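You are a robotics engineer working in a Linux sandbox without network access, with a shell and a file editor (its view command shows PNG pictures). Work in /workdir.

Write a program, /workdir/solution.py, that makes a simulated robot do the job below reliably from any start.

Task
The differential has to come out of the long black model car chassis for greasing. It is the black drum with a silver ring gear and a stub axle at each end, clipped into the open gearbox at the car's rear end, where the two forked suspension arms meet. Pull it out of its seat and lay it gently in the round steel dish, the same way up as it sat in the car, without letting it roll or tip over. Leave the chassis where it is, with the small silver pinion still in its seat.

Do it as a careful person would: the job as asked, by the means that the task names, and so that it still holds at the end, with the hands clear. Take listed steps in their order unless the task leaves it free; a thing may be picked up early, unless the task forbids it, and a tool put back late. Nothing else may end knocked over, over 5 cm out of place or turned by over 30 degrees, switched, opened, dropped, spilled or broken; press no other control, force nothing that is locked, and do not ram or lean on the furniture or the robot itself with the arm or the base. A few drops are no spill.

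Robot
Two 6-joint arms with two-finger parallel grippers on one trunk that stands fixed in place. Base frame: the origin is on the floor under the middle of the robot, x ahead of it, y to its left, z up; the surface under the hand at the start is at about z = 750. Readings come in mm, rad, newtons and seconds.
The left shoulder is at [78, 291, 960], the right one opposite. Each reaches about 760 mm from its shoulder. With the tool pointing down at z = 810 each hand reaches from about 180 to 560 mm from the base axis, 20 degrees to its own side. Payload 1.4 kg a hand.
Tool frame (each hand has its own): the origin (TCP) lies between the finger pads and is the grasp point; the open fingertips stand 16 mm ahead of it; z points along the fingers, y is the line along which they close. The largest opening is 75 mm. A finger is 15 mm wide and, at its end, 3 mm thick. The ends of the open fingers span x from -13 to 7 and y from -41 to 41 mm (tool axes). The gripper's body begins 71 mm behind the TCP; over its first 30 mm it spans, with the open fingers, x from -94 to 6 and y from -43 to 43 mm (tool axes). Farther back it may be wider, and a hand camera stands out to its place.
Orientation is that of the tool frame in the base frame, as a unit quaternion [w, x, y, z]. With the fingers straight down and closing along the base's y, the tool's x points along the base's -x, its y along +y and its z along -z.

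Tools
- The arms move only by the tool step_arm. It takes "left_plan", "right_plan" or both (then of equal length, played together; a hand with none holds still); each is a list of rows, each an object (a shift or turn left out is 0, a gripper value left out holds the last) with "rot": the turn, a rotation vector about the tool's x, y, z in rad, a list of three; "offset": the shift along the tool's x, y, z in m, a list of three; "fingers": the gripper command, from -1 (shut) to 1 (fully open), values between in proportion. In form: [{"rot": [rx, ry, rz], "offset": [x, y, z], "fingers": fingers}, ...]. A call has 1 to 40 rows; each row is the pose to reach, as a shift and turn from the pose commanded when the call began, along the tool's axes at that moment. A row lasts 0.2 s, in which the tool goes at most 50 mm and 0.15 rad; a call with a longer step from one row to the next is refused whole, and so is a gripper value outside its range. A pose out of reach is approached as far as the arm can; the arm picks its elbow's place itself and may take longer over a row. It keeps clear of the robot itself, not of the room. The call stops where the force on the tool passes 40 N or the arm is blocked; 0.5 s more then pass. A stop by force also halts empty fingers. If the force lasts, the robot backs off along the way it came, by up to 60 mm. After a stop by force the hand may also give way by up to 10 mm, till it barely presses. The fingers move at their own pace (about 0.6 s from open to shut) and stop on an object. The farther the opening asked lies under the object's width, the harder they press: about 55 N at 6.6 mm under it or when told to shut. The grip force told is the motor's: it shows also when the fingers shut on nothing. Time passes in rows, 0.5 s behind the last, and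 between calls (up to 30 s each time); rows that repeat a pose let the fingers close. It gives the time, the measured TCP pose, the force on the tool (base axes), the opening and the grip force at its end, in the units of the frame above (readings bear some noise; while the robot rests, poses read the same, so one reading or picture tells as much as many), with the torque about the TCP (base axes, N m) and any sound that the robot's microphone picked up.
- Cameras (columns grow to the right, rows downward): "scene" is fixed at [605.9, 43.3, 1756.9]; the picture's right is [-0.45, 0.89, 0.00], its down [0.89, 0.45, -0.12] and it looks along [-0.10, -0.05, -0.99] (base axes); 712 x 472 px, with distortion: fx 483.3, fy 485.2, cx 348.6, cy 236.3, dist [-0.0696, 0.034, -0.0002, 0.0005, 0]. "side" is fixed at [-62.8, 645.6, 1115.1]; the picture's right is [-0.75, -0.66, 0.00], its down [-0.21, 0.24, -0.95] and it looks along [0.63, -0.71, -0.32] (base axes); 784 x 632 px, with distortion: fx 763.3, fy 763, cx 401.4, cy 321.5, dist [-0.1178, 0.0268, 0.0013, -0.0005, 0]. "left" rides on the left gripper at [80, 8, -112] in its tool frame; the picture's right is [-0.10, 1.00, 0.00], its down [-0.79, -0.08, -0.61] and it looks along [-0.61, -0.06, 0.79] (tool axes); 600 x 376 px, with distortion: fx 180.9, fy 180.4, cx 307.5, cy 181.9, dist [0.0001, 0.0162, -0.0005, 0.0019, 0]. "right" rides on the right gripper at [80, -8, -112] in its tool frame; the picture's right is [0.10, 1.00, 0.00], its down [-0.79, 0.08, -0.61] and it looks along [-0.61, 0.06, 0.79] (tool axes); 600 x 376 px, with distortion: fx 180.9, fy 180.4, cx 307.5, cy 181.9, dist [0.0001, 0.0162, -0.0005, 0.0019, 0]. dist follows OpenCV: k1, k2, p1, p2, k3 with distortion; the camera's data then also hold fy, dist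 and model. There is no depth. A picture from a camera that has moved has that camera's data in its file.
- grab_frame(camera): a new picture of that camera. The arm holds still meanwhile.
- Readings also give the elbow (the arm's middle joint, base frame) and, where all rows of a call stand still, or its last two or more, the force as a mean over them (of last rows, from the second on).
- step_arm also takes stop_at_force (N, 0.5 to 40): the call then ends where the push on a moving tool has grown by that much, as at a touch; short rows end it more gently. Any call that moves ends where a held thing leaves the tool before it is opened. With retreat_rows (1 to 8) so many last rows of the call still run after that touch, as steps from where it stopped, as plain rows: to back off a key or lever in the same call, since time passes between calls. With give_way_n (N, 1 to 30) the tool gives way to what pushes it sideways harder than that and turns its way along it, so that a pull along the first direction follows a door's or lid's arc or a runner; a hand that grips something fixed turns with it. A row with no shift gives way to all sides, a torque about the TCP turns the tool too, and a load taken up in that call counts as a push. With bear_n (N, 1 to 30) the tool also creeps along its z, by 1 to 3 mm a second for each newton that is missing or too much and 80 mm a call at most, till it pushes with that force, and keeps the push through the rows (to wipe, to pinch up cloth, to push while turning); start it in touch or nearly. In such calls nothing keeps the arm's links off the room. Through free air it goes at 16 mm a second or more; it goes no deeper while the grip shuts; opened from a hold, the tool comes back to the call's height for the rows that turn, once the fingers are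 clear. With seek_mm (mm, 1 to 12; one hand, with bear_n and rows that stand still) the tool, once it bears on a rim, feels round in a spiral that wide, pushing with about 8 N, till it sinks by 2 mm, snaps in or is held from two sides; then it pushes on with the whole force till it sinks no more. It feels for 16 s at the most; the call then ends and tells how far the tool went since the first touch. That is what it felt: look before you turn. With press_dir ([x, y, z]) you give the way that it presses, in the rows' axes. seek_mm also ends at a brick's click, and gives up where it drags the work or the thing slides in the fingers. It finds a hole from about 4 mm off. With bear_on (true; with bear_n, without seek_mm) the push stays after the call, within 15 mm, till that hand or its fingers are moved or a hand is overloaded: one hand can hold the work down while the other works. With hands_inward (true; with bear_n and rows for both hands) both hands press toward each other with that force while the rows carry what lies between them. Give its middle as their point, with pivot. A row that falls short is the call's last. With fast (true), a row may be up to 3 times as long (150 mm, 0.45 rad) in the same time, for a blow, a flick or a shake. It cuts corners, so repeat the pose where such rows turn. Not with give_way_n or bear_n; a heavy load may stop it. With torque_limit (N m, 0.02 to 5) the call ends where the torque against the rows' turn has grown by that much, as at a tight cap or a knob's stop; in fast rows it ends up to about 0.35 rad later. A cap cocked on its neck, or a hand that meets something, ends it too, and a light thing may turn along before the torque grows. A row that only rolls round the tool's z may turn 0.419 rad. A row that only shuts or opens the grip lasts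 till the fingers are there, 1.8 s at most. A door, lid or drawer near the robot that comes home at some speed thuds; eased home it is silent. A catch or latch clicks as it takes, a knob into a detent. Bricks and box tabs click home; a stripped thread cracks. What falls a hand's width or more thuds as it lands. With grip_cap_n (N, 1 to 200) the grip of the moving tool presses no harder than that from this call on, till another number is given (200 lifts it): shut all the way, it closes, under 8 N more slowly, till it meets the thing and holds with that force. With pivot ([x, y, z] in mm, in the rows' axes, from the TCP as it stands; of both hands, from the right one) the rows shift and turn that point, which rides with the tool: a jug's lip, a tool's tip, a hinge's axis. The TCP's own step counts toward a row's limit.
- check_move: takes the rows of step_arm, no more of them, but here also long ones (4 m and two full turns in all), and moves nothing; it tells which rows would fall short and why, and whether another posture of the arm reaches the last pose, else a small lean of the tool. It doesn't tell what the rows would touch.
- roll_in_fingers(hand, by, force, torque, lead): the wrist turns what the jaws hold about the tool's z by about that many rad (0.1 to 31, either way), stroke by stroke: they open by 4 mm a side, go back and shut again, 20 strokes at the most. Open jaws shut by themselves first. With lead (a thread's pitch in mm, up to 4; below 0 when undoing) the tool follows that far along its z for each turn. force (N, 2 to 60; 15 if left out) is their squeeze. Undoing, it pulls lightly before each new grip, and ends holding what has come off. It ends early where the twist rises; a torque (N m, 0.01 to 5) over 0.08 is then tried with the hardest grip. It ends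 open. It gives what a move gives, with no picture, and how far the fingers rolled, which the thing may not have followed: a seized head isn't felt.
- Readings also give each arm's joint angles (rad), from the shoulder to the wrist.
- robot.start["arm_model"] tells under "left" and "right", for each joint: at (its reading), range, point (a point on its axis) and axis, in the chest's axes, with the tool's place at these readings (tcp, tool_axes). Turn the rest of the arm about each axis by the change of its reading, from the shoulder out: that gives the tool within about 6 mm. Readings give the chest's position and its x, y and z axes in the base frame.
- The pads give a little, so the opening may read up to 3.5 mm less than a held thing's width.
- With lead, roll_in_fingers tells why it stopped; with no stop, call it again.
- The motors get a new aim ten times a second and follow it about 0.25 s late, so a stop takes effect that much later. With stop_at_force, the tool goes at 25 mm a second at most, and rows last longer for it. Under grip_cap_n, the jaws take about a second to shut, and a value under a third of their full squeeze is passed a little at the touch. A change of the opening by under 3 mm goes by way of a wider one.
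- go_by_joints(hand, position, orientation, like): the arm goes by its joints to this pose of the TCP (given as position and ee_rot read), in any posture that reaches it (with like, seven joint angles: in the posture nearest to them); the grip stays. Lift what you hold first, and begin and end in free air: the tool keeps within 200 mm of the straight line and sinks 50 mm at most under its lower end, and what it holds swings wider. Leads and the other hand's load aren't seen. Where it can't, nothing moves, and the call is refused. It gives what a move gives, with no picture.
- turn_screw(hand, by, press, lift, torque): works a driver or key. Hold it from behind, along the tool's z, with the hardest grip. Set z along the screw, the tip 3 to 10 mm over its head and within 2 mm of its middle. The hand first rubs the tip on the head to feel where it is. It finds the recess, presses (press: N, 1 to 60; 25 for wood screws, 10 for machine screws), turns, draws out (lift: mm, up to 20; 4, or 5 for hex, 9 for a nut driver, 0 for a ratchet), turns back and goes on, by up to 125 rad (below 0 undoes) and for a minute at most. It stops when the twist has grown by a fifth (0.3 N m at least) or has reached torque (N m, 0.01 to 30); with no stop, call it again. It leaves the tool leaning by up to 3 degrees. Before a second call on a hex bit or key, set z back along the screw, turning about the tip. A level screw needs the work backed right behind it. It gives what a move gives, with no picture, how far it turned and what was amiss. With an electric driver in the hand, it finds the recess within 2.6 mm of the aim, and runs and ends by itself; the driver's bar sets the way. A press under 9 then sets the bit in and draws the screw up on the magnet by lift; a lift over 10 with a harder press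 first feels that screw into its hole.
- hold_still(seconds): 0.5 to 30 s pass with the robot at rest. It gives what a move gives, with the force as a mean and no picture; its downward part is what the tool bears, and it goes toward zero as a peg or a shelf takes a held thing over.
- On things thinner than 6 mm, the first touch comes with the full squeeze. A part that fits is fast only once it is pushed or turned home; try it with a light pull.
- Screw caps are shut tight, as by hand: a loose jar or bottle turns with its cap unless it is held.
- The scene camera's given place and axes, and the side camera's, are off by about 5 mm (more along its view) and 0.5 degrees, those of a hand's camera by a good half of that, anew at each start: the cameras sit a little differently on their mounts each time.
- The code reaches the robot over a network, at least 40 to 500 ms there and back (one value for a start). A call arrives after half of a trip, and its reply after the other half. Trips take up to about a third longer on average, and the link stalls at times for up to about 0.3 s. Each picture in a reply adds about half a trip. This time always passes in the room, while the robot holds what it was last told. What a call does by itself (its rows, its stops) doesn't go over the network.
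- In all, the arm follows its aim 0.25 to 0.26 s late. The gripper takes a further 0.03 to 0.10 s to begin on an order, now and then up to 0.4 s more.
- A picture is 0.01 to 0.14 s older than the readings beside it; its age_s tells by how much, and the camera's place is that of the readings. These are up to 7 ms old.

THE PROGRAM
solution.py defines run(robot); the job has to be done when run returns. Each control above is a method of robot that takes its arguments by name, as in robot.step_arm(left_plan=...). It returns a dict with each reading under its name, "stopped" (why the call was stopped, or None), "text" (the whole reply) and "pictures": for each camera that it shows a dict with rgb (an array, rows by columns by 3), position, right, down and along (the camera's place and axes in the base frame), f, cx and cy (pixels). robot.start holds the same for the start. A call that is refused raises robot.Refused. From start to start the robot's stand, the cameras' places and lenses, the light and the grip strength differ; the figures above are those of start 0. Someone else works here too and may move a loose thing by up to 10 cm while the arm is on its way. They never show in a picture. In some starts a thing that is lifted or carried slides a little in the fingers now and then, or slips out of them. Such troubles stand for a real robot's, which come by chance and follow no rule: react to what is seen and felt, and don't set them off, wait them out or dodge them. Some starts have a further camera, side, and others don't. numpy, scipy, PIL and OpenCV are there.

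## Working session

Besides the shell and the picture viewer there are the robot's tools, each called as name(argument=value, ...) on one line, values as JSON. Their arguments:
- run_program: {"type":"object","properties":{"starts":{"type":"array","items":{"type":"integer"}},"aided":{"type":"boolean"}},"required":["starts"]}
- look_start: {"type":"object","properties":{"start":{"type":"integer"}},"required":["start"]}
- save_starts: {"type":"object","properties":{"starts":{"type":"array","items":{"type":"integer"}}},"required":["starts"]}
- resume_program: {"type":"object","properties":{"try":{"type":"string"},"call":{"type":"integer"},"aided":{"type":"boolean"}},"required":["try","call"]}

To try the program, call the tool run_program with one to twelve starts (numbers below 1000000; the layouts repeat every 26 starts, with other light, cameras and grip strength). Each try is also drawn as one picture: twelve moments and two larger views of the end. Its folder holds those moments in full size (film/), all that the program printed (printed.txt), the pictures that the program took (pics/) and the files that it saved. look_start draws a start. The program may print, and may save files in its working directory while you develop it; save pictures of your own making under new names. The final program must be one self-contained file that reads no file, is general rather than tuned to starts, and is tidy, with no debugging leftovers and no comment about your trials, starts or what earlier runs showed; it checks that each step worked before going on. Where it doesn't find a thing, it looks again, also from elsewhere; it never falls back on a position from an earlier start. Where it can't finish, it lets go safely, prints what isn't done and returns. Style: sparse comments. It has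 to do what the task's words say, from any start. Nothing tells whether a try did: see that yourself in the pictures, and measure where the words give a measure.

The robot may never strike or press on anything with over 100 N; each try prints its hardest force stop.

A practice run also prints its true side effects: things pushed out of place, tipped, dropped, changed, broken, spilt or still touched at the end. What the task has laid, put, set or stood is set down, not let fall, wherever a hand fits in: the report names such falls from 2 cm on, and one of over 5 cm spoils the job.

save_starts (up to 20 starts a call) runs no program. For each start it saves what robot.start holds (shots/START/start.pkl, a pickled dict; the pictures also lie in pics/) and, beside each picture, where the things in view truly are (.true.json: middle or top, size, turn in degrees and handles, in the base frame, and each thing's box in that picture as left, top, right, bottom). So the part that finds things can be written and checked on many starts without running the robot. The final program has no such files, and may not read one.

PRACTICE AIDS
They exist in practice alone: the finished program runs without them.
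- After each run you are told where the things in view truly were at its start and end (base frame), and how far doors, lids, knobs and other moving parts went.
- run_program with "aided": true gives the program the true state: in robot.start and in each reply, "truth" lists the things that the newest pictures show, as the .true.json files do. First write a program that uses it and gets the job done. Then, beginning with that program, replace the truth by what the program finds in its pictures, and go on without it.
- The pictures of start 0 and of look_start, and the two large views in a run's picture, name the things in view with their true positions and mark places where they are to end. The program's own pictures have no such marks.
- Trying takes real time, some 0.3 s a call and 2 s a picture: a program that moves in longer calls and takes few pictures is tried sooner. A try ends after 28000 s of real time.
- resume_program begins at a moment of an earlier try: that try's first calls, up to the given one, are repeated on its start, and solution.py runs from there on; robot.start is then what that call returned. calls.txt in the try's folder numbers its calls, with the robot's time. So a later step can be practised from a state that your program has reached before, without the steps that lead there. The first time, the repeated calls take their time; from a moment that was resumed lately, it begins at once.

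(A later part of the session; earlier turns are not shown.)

```bash
cd /workdir/dev; wc -l p*.py; cat p0_head.py; cat p3_job.py
```

```text
    35 p0_head.py
    27 p0_old.py
   357 p1_b.py
   374 p1_c.py
   374 p1_d.py
   241 p1_old.py
   392 p1_vision.py
   154 p2_arm.py
   146 p2_b.py
   153 p2_c.py
   159 p2_d.py
   139 p2_old.py
   368 p3_b.py
   445 p3_c.py
   468 p3_d.py
   512 p3_job.py
   145 p3_old.py
    21 probe.py
    76 proto1.py
    33 proto2.py
    53 proto3.py
  4672 total
"""Takes the differential out of the model car and lays it in the steel dish (lengths in mm)."""
from contextlib import suppress
from itertools import product

import cv2
import numpy as np
from numpy.linalg import inv, norm
from scipy.ndimage import gaussian_filter1d, map_coordinates
from scipy.spatial.transform import Rotation

SCORE = {}  # DBG
TABLE = 750
SEAT_HEIGHT = TABLE + 32
RIM_HEIGHT = TABLE + 20
RIM_RADIUS, FLOOR_RADIUS, DISH_DEPTH = 51, 41.5, 17
FOOT_RADIUS, FOOT_DEPTH = 45, 18.5
LYING_HEIGHT = TABLE + 14
ALONG_AXLE, ACROSS_AXLE = (58.7, 63.7), (4, 36)  # the openings of a good grip
SLOT_ANGLE = -55  # of the slot in the stub beside the gear, round the axle from straight up
GEAR, PINION = (-4, 9), (24, 0)  # where they gleam in the gearbox
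OPEN, FINGERTIP = 75, 16
JOINT_STIFFNESS = 1000 * np.array([80, 80, 80, 80, 10, 10, 10])  # N mm / rad

# The differential's parts as they look: from and to along the axle (the gear at +y), radius, shade.
DARK, GROUND, SILVER = 0, 1, 2
PARTS = [(-29.7, -18.4, 3.9, DARK), (-18.4, -13.1, 5, SILVER), (-13.1, -8, 4.4, DARK), (-8, 6, 10.4, DARK),
         (6, 8.5, 16.5, SILVER), (8.5, 11.4, 15.7, SILVER), (11.4, 18, 5, SILVER), (18, 29.7, 3.9, DARK)]

# The car's shape, from the middle of the seated differential: x to the nose, y left, z up.
SILHOUETTE = [(-61, 57), (36, 57), (36, 90), (266, 90), (294, 66), (303, 28), (438, 17), (438, -18),
              (303, -33), (294, -68), (266, -93), (36, -93), (36, -60), (-61, -60)]
WINDOW = [(152, 17), (212, 17), (212, -23), (152, -23)]
# The tops of the suspension arms, the block and the gearbox: start, end, 0.
RIDGES = [(60, 10, -2, -35, 60, -1, 0), (60, -12, -2, -41, -69, 1, 0), (-62, -9, 0, 30, -17, 4, 0),
          (-62, 9, 0, 30, 17, 4, 0), (-45, 0, 5, 30, 0, 5, 0)]


PARK = {'left': shift(290, 330, 880) @ turn('z', 70) @ DOWN, 'right': shift(270, -200, 880) @ turn('z', -60) @ DOWN}
# Tool poses in the frame of the differential: the left hand grips the axle's ends, the right one
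# presses its shut fingers on the block behind the gearbox.
GRIP = turn('y', -20) @ DOWN @ shift(-1, 0, -9)
HOLD = shift(-35, -2, 5) @ turn('z', 31) @ turn('y', -58) @ turn('z', -88) @ DOWN @ shift(0, 0, -FINGERTIP)
WAIT = shift(-35, -90, 35) @ HOLD
GRIP_GAP = 69
PULL = (1, 0, 4)  # a little forward, as the soft wrist drifts back
# Where a loose differential can be taken across its axle: place along it, opening, merit.
CROSS_GRIPS = [(6, 47, 3), (24, 26, 2), (-6, 34, 1), (-24, 24, 0)]
DISH_LEANS, TABLE_LEANS = (4, 36), (-20, 36)  # how far the hand may lean back as it puts the differential down
# In the dish it lies on its ring gear and the far stub axle, so it is put down partly tilted.
LAY = shift(0, 3, 0) @ turn('x', 9)
# Lying so, it rolls like a cone: by about this many degrees for each that its axle swings.
ROLL_PER_YAW = -2.7


def on_car(place):
    return place[0] > -68 and abs(place[1]) < 55


class Job:
    """Each step gives the next one, or None when the job is done."""

    def __init__(self, robot):
        self.robot = robot
        self.left, self.right = Arm(robot, 'left'), Arm(robot, 'right')
        self.troubles = self.misses = 0
        self.chassis = self.dish = self.clearing = self.before = None
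        self.held = None  # the left tool in the differential's frame, while that is carried
        self.loose = None  # the differential's last known frame, once it has been pulled at
        self.perch = np.eye(4)  # its unrolled frame from the seat's, while it is on the car
        self.roll_known, self.roll_odds = True, 1.0 * (ROLLS == 0)
        self.skew = np.eye(4)

    def do(self):
        self.get_ready()
        step = self.pull_out
        for _ in range(60):
            try:
                step = step()
            except (Trouble, self.robot.Refused) as trouble:
                self.troubles += 1
                if self.troubles > 11:
                    raise
                print(f'Trying again, as {trouble}.')
                note('TROUBLE', trouble, truth=1)  # DBG
                step = self.recover
            if step is None:
                return
        raise Trouble('the differential does not come to lie upright')

    def recover(self):
        self.draw_back()
        if self.held is None:
            return self.pull_out if self.loose is None else self.find_loose
        self.carry(self.clearing, self.best_lay(TABLE_LEANS))
        self.find_dish()
        return self.put_down()

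    def get_ready(self):
        for arm in (self.left, self.right):
            arm.move(PARK[arm.side], gap=OPEN)
            for offset in ((40, 0, 0), (0, -40, -20), (0, 40, -20)):
                if arm.calibrate():
                    break
                arm.move(shift(*offset) @ PARK[arm.side])
        self.park()

    def park(self):
        for arm in (self.left, self.right):
            if apart(arm.aim, PARK[arm.side]) > 1:
                arm.move(PARK[arm.side])

    def fixed_view(self, camera='scene'):
        return View(self.robot.grab_frame(camera=camera)['pictures'][camera])

    def views(self):
        for camera in ('scene', 'side'):
            if camera in self.robot.start['pictures']:
                yield self.fixed_view(camera)
        back = self.left.aim
        for y in (260, 100):
            self.left.move(shift(330, y, 900) @ turn('y', -5) @ DOWN, 15)
            view = self.left.look()
            self.left.move(back, 15)
            yield view

    def survey(self, search, name):
        for view in self.views():
            found = search(view)
            if found is not None:
                note('found', name, SCORE, fmt(found))  # DBG
                return found
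        raise Trouble(f'no camera finds the {name}')

    def align(self, seat):
        self.skew = pose(seat[:3, :3] @ self.chassis[:3, :3].T, seat[:3, 3] - self.chassis[:3, 3])

    def as_seen(self, frame):
        """A frame from the fixed cameras, roughly as the left hand sees it."""
        return pose(self.skew[:3, :3] @ frame[:3, :3], frame[:3, 3] + self.skew[:3, 3])

    def find_dish(self):
        middle = shift(430, 150, RIM_HEIGHT)
        self.dish = self.survey(lambda view: search_dish(view, middle, 330), 'dish')

    def home_in(self, see, frame, target, stages):
        """Brings the left hand down on a target in stages, each until it is seen to be over it."""
        left, stalled = self.left, 0
        for height, slack in stages:
            for tries in range(7):
                goal, before = frame @ shift(0, 0, height) @ target(), left.pose[2, 3]
                left.steer(goal, 15 if height > 20 else 4)
                lack = left.pose[2, 3] - goal[2, 3]
                stalled = stalled + lack if lack > max(0.6 * (before - goal[2, 3]), 0) else 0
                if stalled > 14:
                    raise Trouble('something is in the way of the left hand')
                frame = see(frame)
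                off = (inv(frame) @ left.pose @ inv(target()))[:3, 3]
                if norm(off[:2] * [0.7, 1]) < slack * (1 + tries / 5) and off[2] - height < 2 + height / 3:
                    break
            else:
                raise Trouble('the left hand does not settle on its place')
        return frame

    def pull_out(self):
        left, right = self.left, self.right
        if self.loose is None:
            self.before = self.fixed_view()
        self.find_dish()
        self.clearing = self.survey(search_clearing, 'room on the table')
        self.chassis = rough = self.survey(search_chassis, 'chassis')
        higher = 12 * (self.troubles % 3)

        right.move(rough @ shift(-10, -20, 90 + higher) @ HOLD, gap=0)
        block = right.find_chassis(rough)
        for height in (55, 25):
            right.steer(block @ shift(0, -5, height) @ HOLD)
            block = right.see_chassis(block)
        right.steer(block @ WAIT, 25)

        left.move(rough @ shift(0, 0, 77 + higher) @ GRIP, gap=GRIP_GAP)
        seat = left.find_chassis(rough)
        self.align(seat)
        stages = ((47, 6), (26, 2.5), (17, 1.5), (8, 2), (0, 1.8))
        seat = self.home_in(self.see_perched, seat @ self.perch, lambda: GRIP, stages) @ inv(self.perch)
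        left.clasp(ALONG_AXLE)
        seat = left.see_chassis(seat)
        note('GRIP', left.gap, fmt(inv(seat @ self.perch) @ left.pose @ inv(GRIP)), truth=1)  # DBG
        grip = inv(seat) @ left.pose

        if self.chassis_moved(10, 4):
            raise Trouble('the chassis has been moved')
        touch = self.hold_chassis(block)
        self.loose = seat @ self.perch @ turn('y', 0 if self.loose is None else roll_of(self.loose))
        held = inv(self.loose) @ seat @ grip
        seat = self.unclip(seat, grip)
        self.held = held
        self.clear_right(touch)
        left.steer(seat @ shift(0, 0, 35 - self.perch[2, 3]) @ grip, 6)
        self.align(left.see_chassis(seat))
        return self.put_down()

    def see_perched(self, guess):
        """The differential's frame on the black car, by way of the chassis's edges."""
        return self.left.see_chassis(guess @ inv(self.perch)) @ self.perch

    def chassis_moved(self, distance, angle):
        was, now = self.chassis, search_chassis(self.fixed_view())
        note('again', SCORE['car'], fmt(inv(was) @ now) if now is not None else None)  # DBG
        if now is None:
            return False
        return apart(was, now) > distance or abs(yaw_of(inv(was) @ now)) > angle

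    def hold_chassis(self, block):
        """Presses the chassis down with the right hand; gives the aim of the first touch."""
        right = self.right
        for place in ((-15, -20, 16), (0, 0, 8)):
            right.steer(block @ shift(*place) @ HOLD)
            block = right.see_chassis(block)
        right.steer(block @ shift(0, 0, -5) @ HOLD, 3)
        touch = right.aim
        right.play([touch @ right.flex([0, 0, -force]) for force in (1, 2, 3, 4, 5, 6, 6)])
        off = (inv(block) @ right.pose @ inv(HOLD))[:3, 3]
        note('PRESS', off.round(1))  # DBG
        if norm(off[:2]) > 12 or off[2] < -18:
            raise Trouble('the right hand has missed the block')
        return touch

    def clear_right(self, start):
        """Takes the right hand off the car sideways, between the left hand and the robot's body."""
        via = [(start, 5), (shift(0, -20, 14) @ start, 7), (shift(0, -90, 40) @ start, 30)]
        self.right.move(shift(-30, -120, 45) @ start, via=via)

    def unclip(self, seat, grip):
        left = self.left
        gripped, low = left.aim, left.pose[2, 3]
        try:
            for _ in range(12):
                left.move(shift(*seat[:3, :3] @ PULL) @ left.aim, 2)
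                note('pull', round(left.pose[2, 3] - low, 1))  # DBG
                if left.pose[2, 3] > low + 5:
                    break
            else:
                raise Trouble('the differential does not come out')
            left.steer(seat @ shift(0, 0, 20) @ grip, 4)
            seat = left.see_chassis(seat)
            if not left.holds() or (inv(seat) @ left.pose @ inv(grip))[2, 3] < 8:
                raise Trouble('the differential has not come out')
        except Trouble:
            if left.holds():
                left.move(gripped, 2)
            raise
        return seat

    def see_dish(self, guess):
        """The dish's frame; also follows the differential, should it slide in the fingers."""
        left = self.left
        if not left.holds():
            raise Trouble('the differential has slipped out')
        view = left.look()
        carried = self.carried()
        seen, score = fit_differential([view], carried, (2, 1, 2, 1, 1))
        if score > 0.3:
            slide, ray = seen[:3, 3] - carried[:3, 3], unit(carried[:3, 3] - view.T[:3, 3])
            self.held = inv(shift(*(slide - ray * (slide @ ray))) @ carried) @ left.pose
        view.hide(apply(inv(left.mount) @ inv(self.held), list(product((-8, 8), (-31, 31), (-8, 8)))))
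        return left.see_dish(view, guess)

    def best_lay(self, leans):
        """The pose nearest to upright in which the hand can put the differential down."""
        for rise, roll in product((0, -10, 10, -20, 20, -35, 35), sorted(range(-180, 180, 3), key=abs)):
            lay = LAY @ turn('x', rise) @ turn('y', roll)
            x, y, z = np.degrees(np.arcsin(np.clip((lay @ self.held)[2, :3], -1, 1)))
            if leans[0] < -x < leans[1] and abs(y) < 12 and z < 0:
                return lay
        raise Trouble('the differential sits askew in the fingers')

    def put_down(self):
        """The step that fits the present grip: into the dish only if it ends upright there."""
        sure = self.roll_known and self.left.widths == ALONG_AXLE
        return self.lay_down if sure and abs(roll_of(self.best_lay(DISH_LEANS))) < 7 else self.set_aside

    def carried(self):
        return self.left.pose @ inv(self.held)

    def carry(self, place, lay):
        """Carries the differential low over a place; gives that place's frame, turned so that the arm reaches."""
        left, height = self.left, self.as_seen(self.dish)[2, 3] + 31
        for yaw in (0, -30, 30, 180, 150, 210, -60, 60, 120, 240):
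            frame = self.as_seen(place) @ turn('z', yaw)
            target = frame @ lay @ self.held
            if abs(yaw_of(target)) < 105 and left.reaches(shift(0, 0, 42) @ target, shift(-12, 0, -20) @ target):
                break
        else:
            raise Trouble('the place to put the differential is out of reach')
        note('yaw', yaw, roll_of(lay))  # DBG
        self.leave_car()
        if place is self.clearing and apart(frame, self.carried()) < 40:
            height = frame[2, 3] + 16
        self.lift(height)
        left.steer(shift(0, 0, height - frame[2, 3]) @ target, 9)
        return frame

    def leave_car(self):
        """Takes the differential the shortest way off the car, which is backward."""
        left, seat = self.left, self.as_seen(self.chassis)
        for back, height in ((82, 35), (95, 19)):
            x, y, _ = (inv(seat) @ self.carried())[:3, 3]
            if x > 5 - back and y < 110:
                self.lift(seat[2, 3] + height)
                left.steer(shift(*apply(seat, (-back, y, height)) - self.carried()[:3, 3]) @ left.pose, 9)

    def lift(self, height):
        for _ in range(2):
            lack = height - self.carried()[2, 3]
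            if lack > 3:
                self.left.rise(lack, 6)

    def let_go(self):
        """Opens the fingers and draws them away, on the side that the differential does not tip to."""
        left = self.left
        self.loose, self.held, self.perch = self.carried(), None, None
        left.grip(min(left.gap + 16, OPEN))
        left.move(shift(*(-3 * self.loose[:3, 1] + (0, 0, 14))) @ left.aim, 3)
        left.rise(40)

    def see_laid(self, view):
        seen, score = fit_differential([view], self.loose @ turn('x', 8), (8, 8, 5, 25, 2))
        if score < 0.3:
            raise Trouble('the differential is not where it was laid')
        self.came_to_rest(seen)

    def lay_down(self):
        left, lay = self.left, self.best_lay(DISH_LEANS)
        dish = self.see_dish(self.carry(self.dish, lay))
        dish = self.home_in(self.see_dish, dish, lambda: lay @ self.held, ((28, 6), (14, 3), (6, 3)))
        left.touch_down((dish @ lay @ self.held)[2, 3])
        dish = self.see_dish(dish)
        laid = inv(dish) @ self.carried()
        note('laid', fmt(laid), truth=1)  # DBG
        if norm(laid[:2, 3]) > 16 or laid[2, 3] > 8:
            raise Trouble("the differential has not come down on the dish's floor")
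        self.let_go()

        view = left.look()
        dish = left.see_dish(view, dish)
        self.see_laid(view)
        inside = (inv(dish) @ self.loose)[:3, 3]
        if norm(inside[:2]) > 25 or inside[2] > 8 or abs(roll_of(self.loose)) > 36:
            raise Trouble('the differential has rolled away')
        left.rise(30)
        self.park()
        return self.check_chassis

    def came_to_rest(self, frame):
        """Reckons how far the differential has rolled since it was let go."""
        rolled = ROLL_PER_YAW * wrap(yaw_of(frame) - yaw_of(self.loose))
        self.loose, self.perch = frame @ turn('y', roll_of(self.loose) + rolled), None
        note('rest', fmt(frame), 'rolled', rolled, roll_of(self.loose), truth=1)  # DBG

    def follow(self, frame, view=None, slack=4):
        """The differential's frame off the car, near a guess."""
        seen, score = fit_differential([view or self.left.look()], frame, (slack, slack, slack, 4, 0.7))
        if score < 0.05:
            raise Trouble('the left camera has lost the differential')
        self.loose = seen @ turn('y', roll_of(self.loose))
        return seen

    def look_over(self, place, yaw):
        """A view of a place from above with the left hand so turned, or None if that is out of reach."""
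        for lean in (0, 15, 30, 45):
            above = shift(*place) @ turn('z', yaw) @ shift(lean, 0, 75 + 10 * (self.troubles % 2))
            if self.left.reaches(above @ turn('y', -lean) @ DOWN):
                self.left.move(above @ turn('y', -lean) @ DOWN, gap=OPEN)
                return self.left.look()
        return None

    def find_loose(self):
        """Looks for the differential where the scene has changed since the start."""
        self.robot.hold_still(seconds=2)
        last = np.r_[self.loose[:2, 3] - self.skew[:2, 3], LYING_HEIGHT + 5]
        places = search_changes(self.before, self.fixed_view(), shift(*last))
        note('changes', np.round(places).tolist(), SCORE['heat'], truth=1)  # DBG
        self.find_dish()
        self.roll_known, self.roll_odds = False, gaussian_filter1d(self.roll_odds, 45, mode='wrap')
        seat = self.as_seen(self.chassis)
        found, score = seat, 0.15
        for yaw, place in product((0, -50), places + [last]):
            guess = self.as_seen(shift(*place) @ shift(0, 0, 20 * on_car(apply(inv(self.chassis), place))))
            view = self.look_over(guess[:3, 3], yaw) if score < 0.4 else None
            if view is not None:
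                found, score = max((found, score), fit_differential([view], guess, (16, 16, 12, 180, 25)), key=lambda f: f[1])
        if on_car((inv(seat) @ found)[:3, 3]):
            return self.inspect_car(found)
        self.came_to_rest(found)
        return self.fetch

    def inspect_car(self, guess):
        """Finds how the differential lies on the car, from views that the chassis's edges tie together."""
        seat, views = self.as_seen(self.chassis), []
        for yaw in (45, 0, -30, -60):
            view = self.look_over(guess[:3, 3], yaw)
            seen = view and fit_chassis(view, seat)
            if seen is not None:
                view.T = inv(seen) @ view.T
                views.append(view)
        note('views', views=[(v.lens, v.T, v.hidden) for v in views], guess=inv(seat) @ guess)  # DBG
        if not views:
            raise Trouble('the left camera does not find the chassis')
        perch, score = fit_differential(views, inv(seat) @ guess, (12, 12, 8, 180, 20))
        note('PERCH', len(views), score, perch[:3, 3].round(1), yaw_of(perch), rise_of(perch), truth=2)  # DBG
        seated = norm(perch[:3, 3]) < 14 and perch[1, 1] > np.cos(np.radians(25))
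        if score < (-0.1 if seated else 0.08):
            raise Trouble('the differential is not to be found')
        self.perch, self.loose = perch, seat @ perch @ turn('y', roll_of(self.loose))
        if not seated:
            return self.fetch
        self.draw_back()
        return self.pull_out

    def pick_up(self, grips, gap, widths):
        """Takes the loose differential with the first of these grips that the arm reaches."""
        left, frame = self.left, unrolled(self.loose)
        for spare, grip in product((25, 10), grips):
            target = frame @ grip
            if abs(yaw_of(target)) < 105 and left.reaches(shift(0, 0, 60) @ target, shift(-10, 0, -12) @ target, spare=spare):
                break
        else:
            raise Trouble('the differential lies out of reach')
        note('plan grip', fmt(target @ DOWN))  # DBG
        left.move(shift(0, 0, 65) @ target, gap=gap)
        if self.perch is None:
            see, frame = self.follow, self.follow(frame, slack=14)
        else:
            see, frame = self.see_perched, left.find_chassis(frame @ inv(self.perch)) @ self.perch
        frame = self.home_in(see, frame, lambda: grip, ((40, 6), (22, 3), (10, 2.5)))
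        goal = shift(0, 0, -1) @ frame @ grip
        for _ in range(2):
            left.steer(goal, 3)
            if left.pose[2, 3] > goal[2, 3] + 7.5:
                raise Trouble('something is in the way of the left hand')
            if left.force[2] > 6:
                left.rise(2)
                break
        note('PICK', fmt(inv(frame) @ left.pose @ inv(grip)), truth=1)  # DBG
        left.clasp(widths)
        note('clasped', left.gap, truth=1)  # DBG
        self.held, self.misses = turn('y', -roll_of(self.loose)) @ grip, 0
        return self.put_down()

    def fetch(self):
        """Takes the differential across its axle, at the place with the most room around it."""
        frame, plumb = unrolled(self.loose), turn('x', -rise_of(self.loose))
        obstacles = apply(inv(frame) @ self.as_seen(self.chassis), OBSTACLES)

        def room(place):
            y, gap, merit = place
            fingers = list(product((-gap / 2 - 3, gap / 2 + 3), (-6, 0, 6), (-6, 2, 10, 18)))
            return min(norm(apply(shift(0, y, 0) @ plumb, fingers)[:, None] - obstacles, axis=2).min(), 14) + merit

        y, gap, _ = sorted(CROSS_GRIPS, key=room, reverse=True)[self.misses % len(CROSS_GRIPS)]
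        note('fetch', y, [round(room(p)) for p in CROSS_GRIPS])  # DBG
        self.misses += 1
        sides = sorted((90, -90), key=lambda side: abs(wrap(yaw_of(frame) + side)))
        grips = [shift(0, y, 0) @ plumb @ turn('z', side) @ turn('y', -lean) @ DOWN @ shift(3, 0, -10)
                 for lean in (0, 14, -14, 25, -25) for side in sides]
        return self.pick_up(grips, gap, ACROSS_AXLE)

    def put_on_table(self):
        left, lay = self.left, self.best_lay(TABLE_LEANS)
        target = self.carry(self.clearing, lay) @ lay @ self.held
        for _ in range(2):
            left.steer(shift(0, 0, 14) @ target, 6)
        left.touch_down(target[2, 3])
        note('aside', fmt(inv(target) @ left.pose), truth=1)  # DBG
        self.let_go()

    def set_aside(self):
        """Puts the differential on the bare table, as far toward upright as the wrist turns, and reads its roll."""
        self.put_on_table()
        left, sights = self.left, []
        above = shift(*self.loose[:3, 3]) @ turn('z', wrap(yaw_of(self.loose), 180)) @ shift(0, 0, 44)
        left.move(above @ DOWN, gap=OPEN)
        self.see_laid(left.look())
        for lean in (-15, -5, 6, 16, 25, 34):
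            left.move(above @ shift(6 - lean, 0, 0) @ turn('y', -lean) @ DOWN, 20)
            view = left.look()
            self.follow(self.loose, view, 6)
            sights.append(slot_light(view, self.loose))
        seen = any(light > 0.35 for _, light in sights)
        if seen or not self.roll_known:
            odds = weigh_rolls(self.roll_odds, sights)
            error = ROLLS[odds.argmax()]
            self.loose, self.roll_known, self.roll_odds = self.loose @ turn('y', error), seen, np.roll(odds, -error)
        note('ROLL', roll_of(self.loose), seen, truth=1)  # DBG
        note('sights', [(round(a), round(100 * np.nan_to_num(l, nan=-1))) for a, l in sights])  # DBG
        return self.regrip

    def regrip(self):
        """Takes the axle's ends with the wrist leaning so that it has room to turn the differential upright."""
        flip = 180 * (abs(wrap(yaw_of(self.loose))) > 90)
        best = 20 - roll_of(self.loose) * (-1 if flip else 1)
        leans = sorted(range(-16, 33, 6), key=lambda lean: abs(lean - best))
        grips = [turn('z', flip) @ turn('y', -lean) @ DOWN @ shift(0, 0, -10) for lean in leans]
        return self.pick_up(grips, OPEN - 2, ALONG_AXLE)

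    def draw_back(self):
        """Brings the hands clear after trouble."""
        left, right = self.left, self.right
        if apart(right.aim, PARK['right']) > 50:
            if right.aim[1, 3] > self.chassis[1, 3] - 70:
                self.clear_right(shift(0, 0, 10) @ right.aim)
            right.move(PARK['right'])
        if self.held is not None:
            if left.holds():
                return self.lift(self.as_seen(self.dish)[2, 3] + 31)
            self.loose, self.held = self.carried(), None
        left.grip(max(left.gap, min(left.widths[1] + 6, GRIP_GAP)))
        left.rise(np.clip(SEAT_HEIGHT + 65 + self.skew[2, 3] - left.pose[2, 3], 0, 70), 8)
        self.park()

    def check_chassis(self):
        view = self.fixed_view()
        seat = search_chassis(view)
        note('end', seat is not None and (apart(seat, self.chassis), gleams(view, seat, PINION), gleams(view, seat, GEAR), gleams(self.before, self.chassis, GEAR)), truth=1)  # DBG
        if seat is None or apart(seat, self.chassis) > 30:
            print('Not done: the chassis is not seen where it was.')
        elif not gleams(view, seat, PINION):
            print('Not done: the pinion is not seen in its seat.')
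        else:
            print('The differential lies in the dish.')

    def give_up(self):
        """Puts down what is held and brings the hands clear."""
        with suppress(Trouble, self.robot.Refused):
            self.draw_back()
            if self.held is not None:
                self.put_on_table()
                self.park()


def run(robot):
    job = Job(robot)
    try:
        job.do()
    except (Trouble, robot.Refused) as trouble:
        print(f'Not done: the differential is not laid in the dish, as {trouble}.')
        job.give_up()
```

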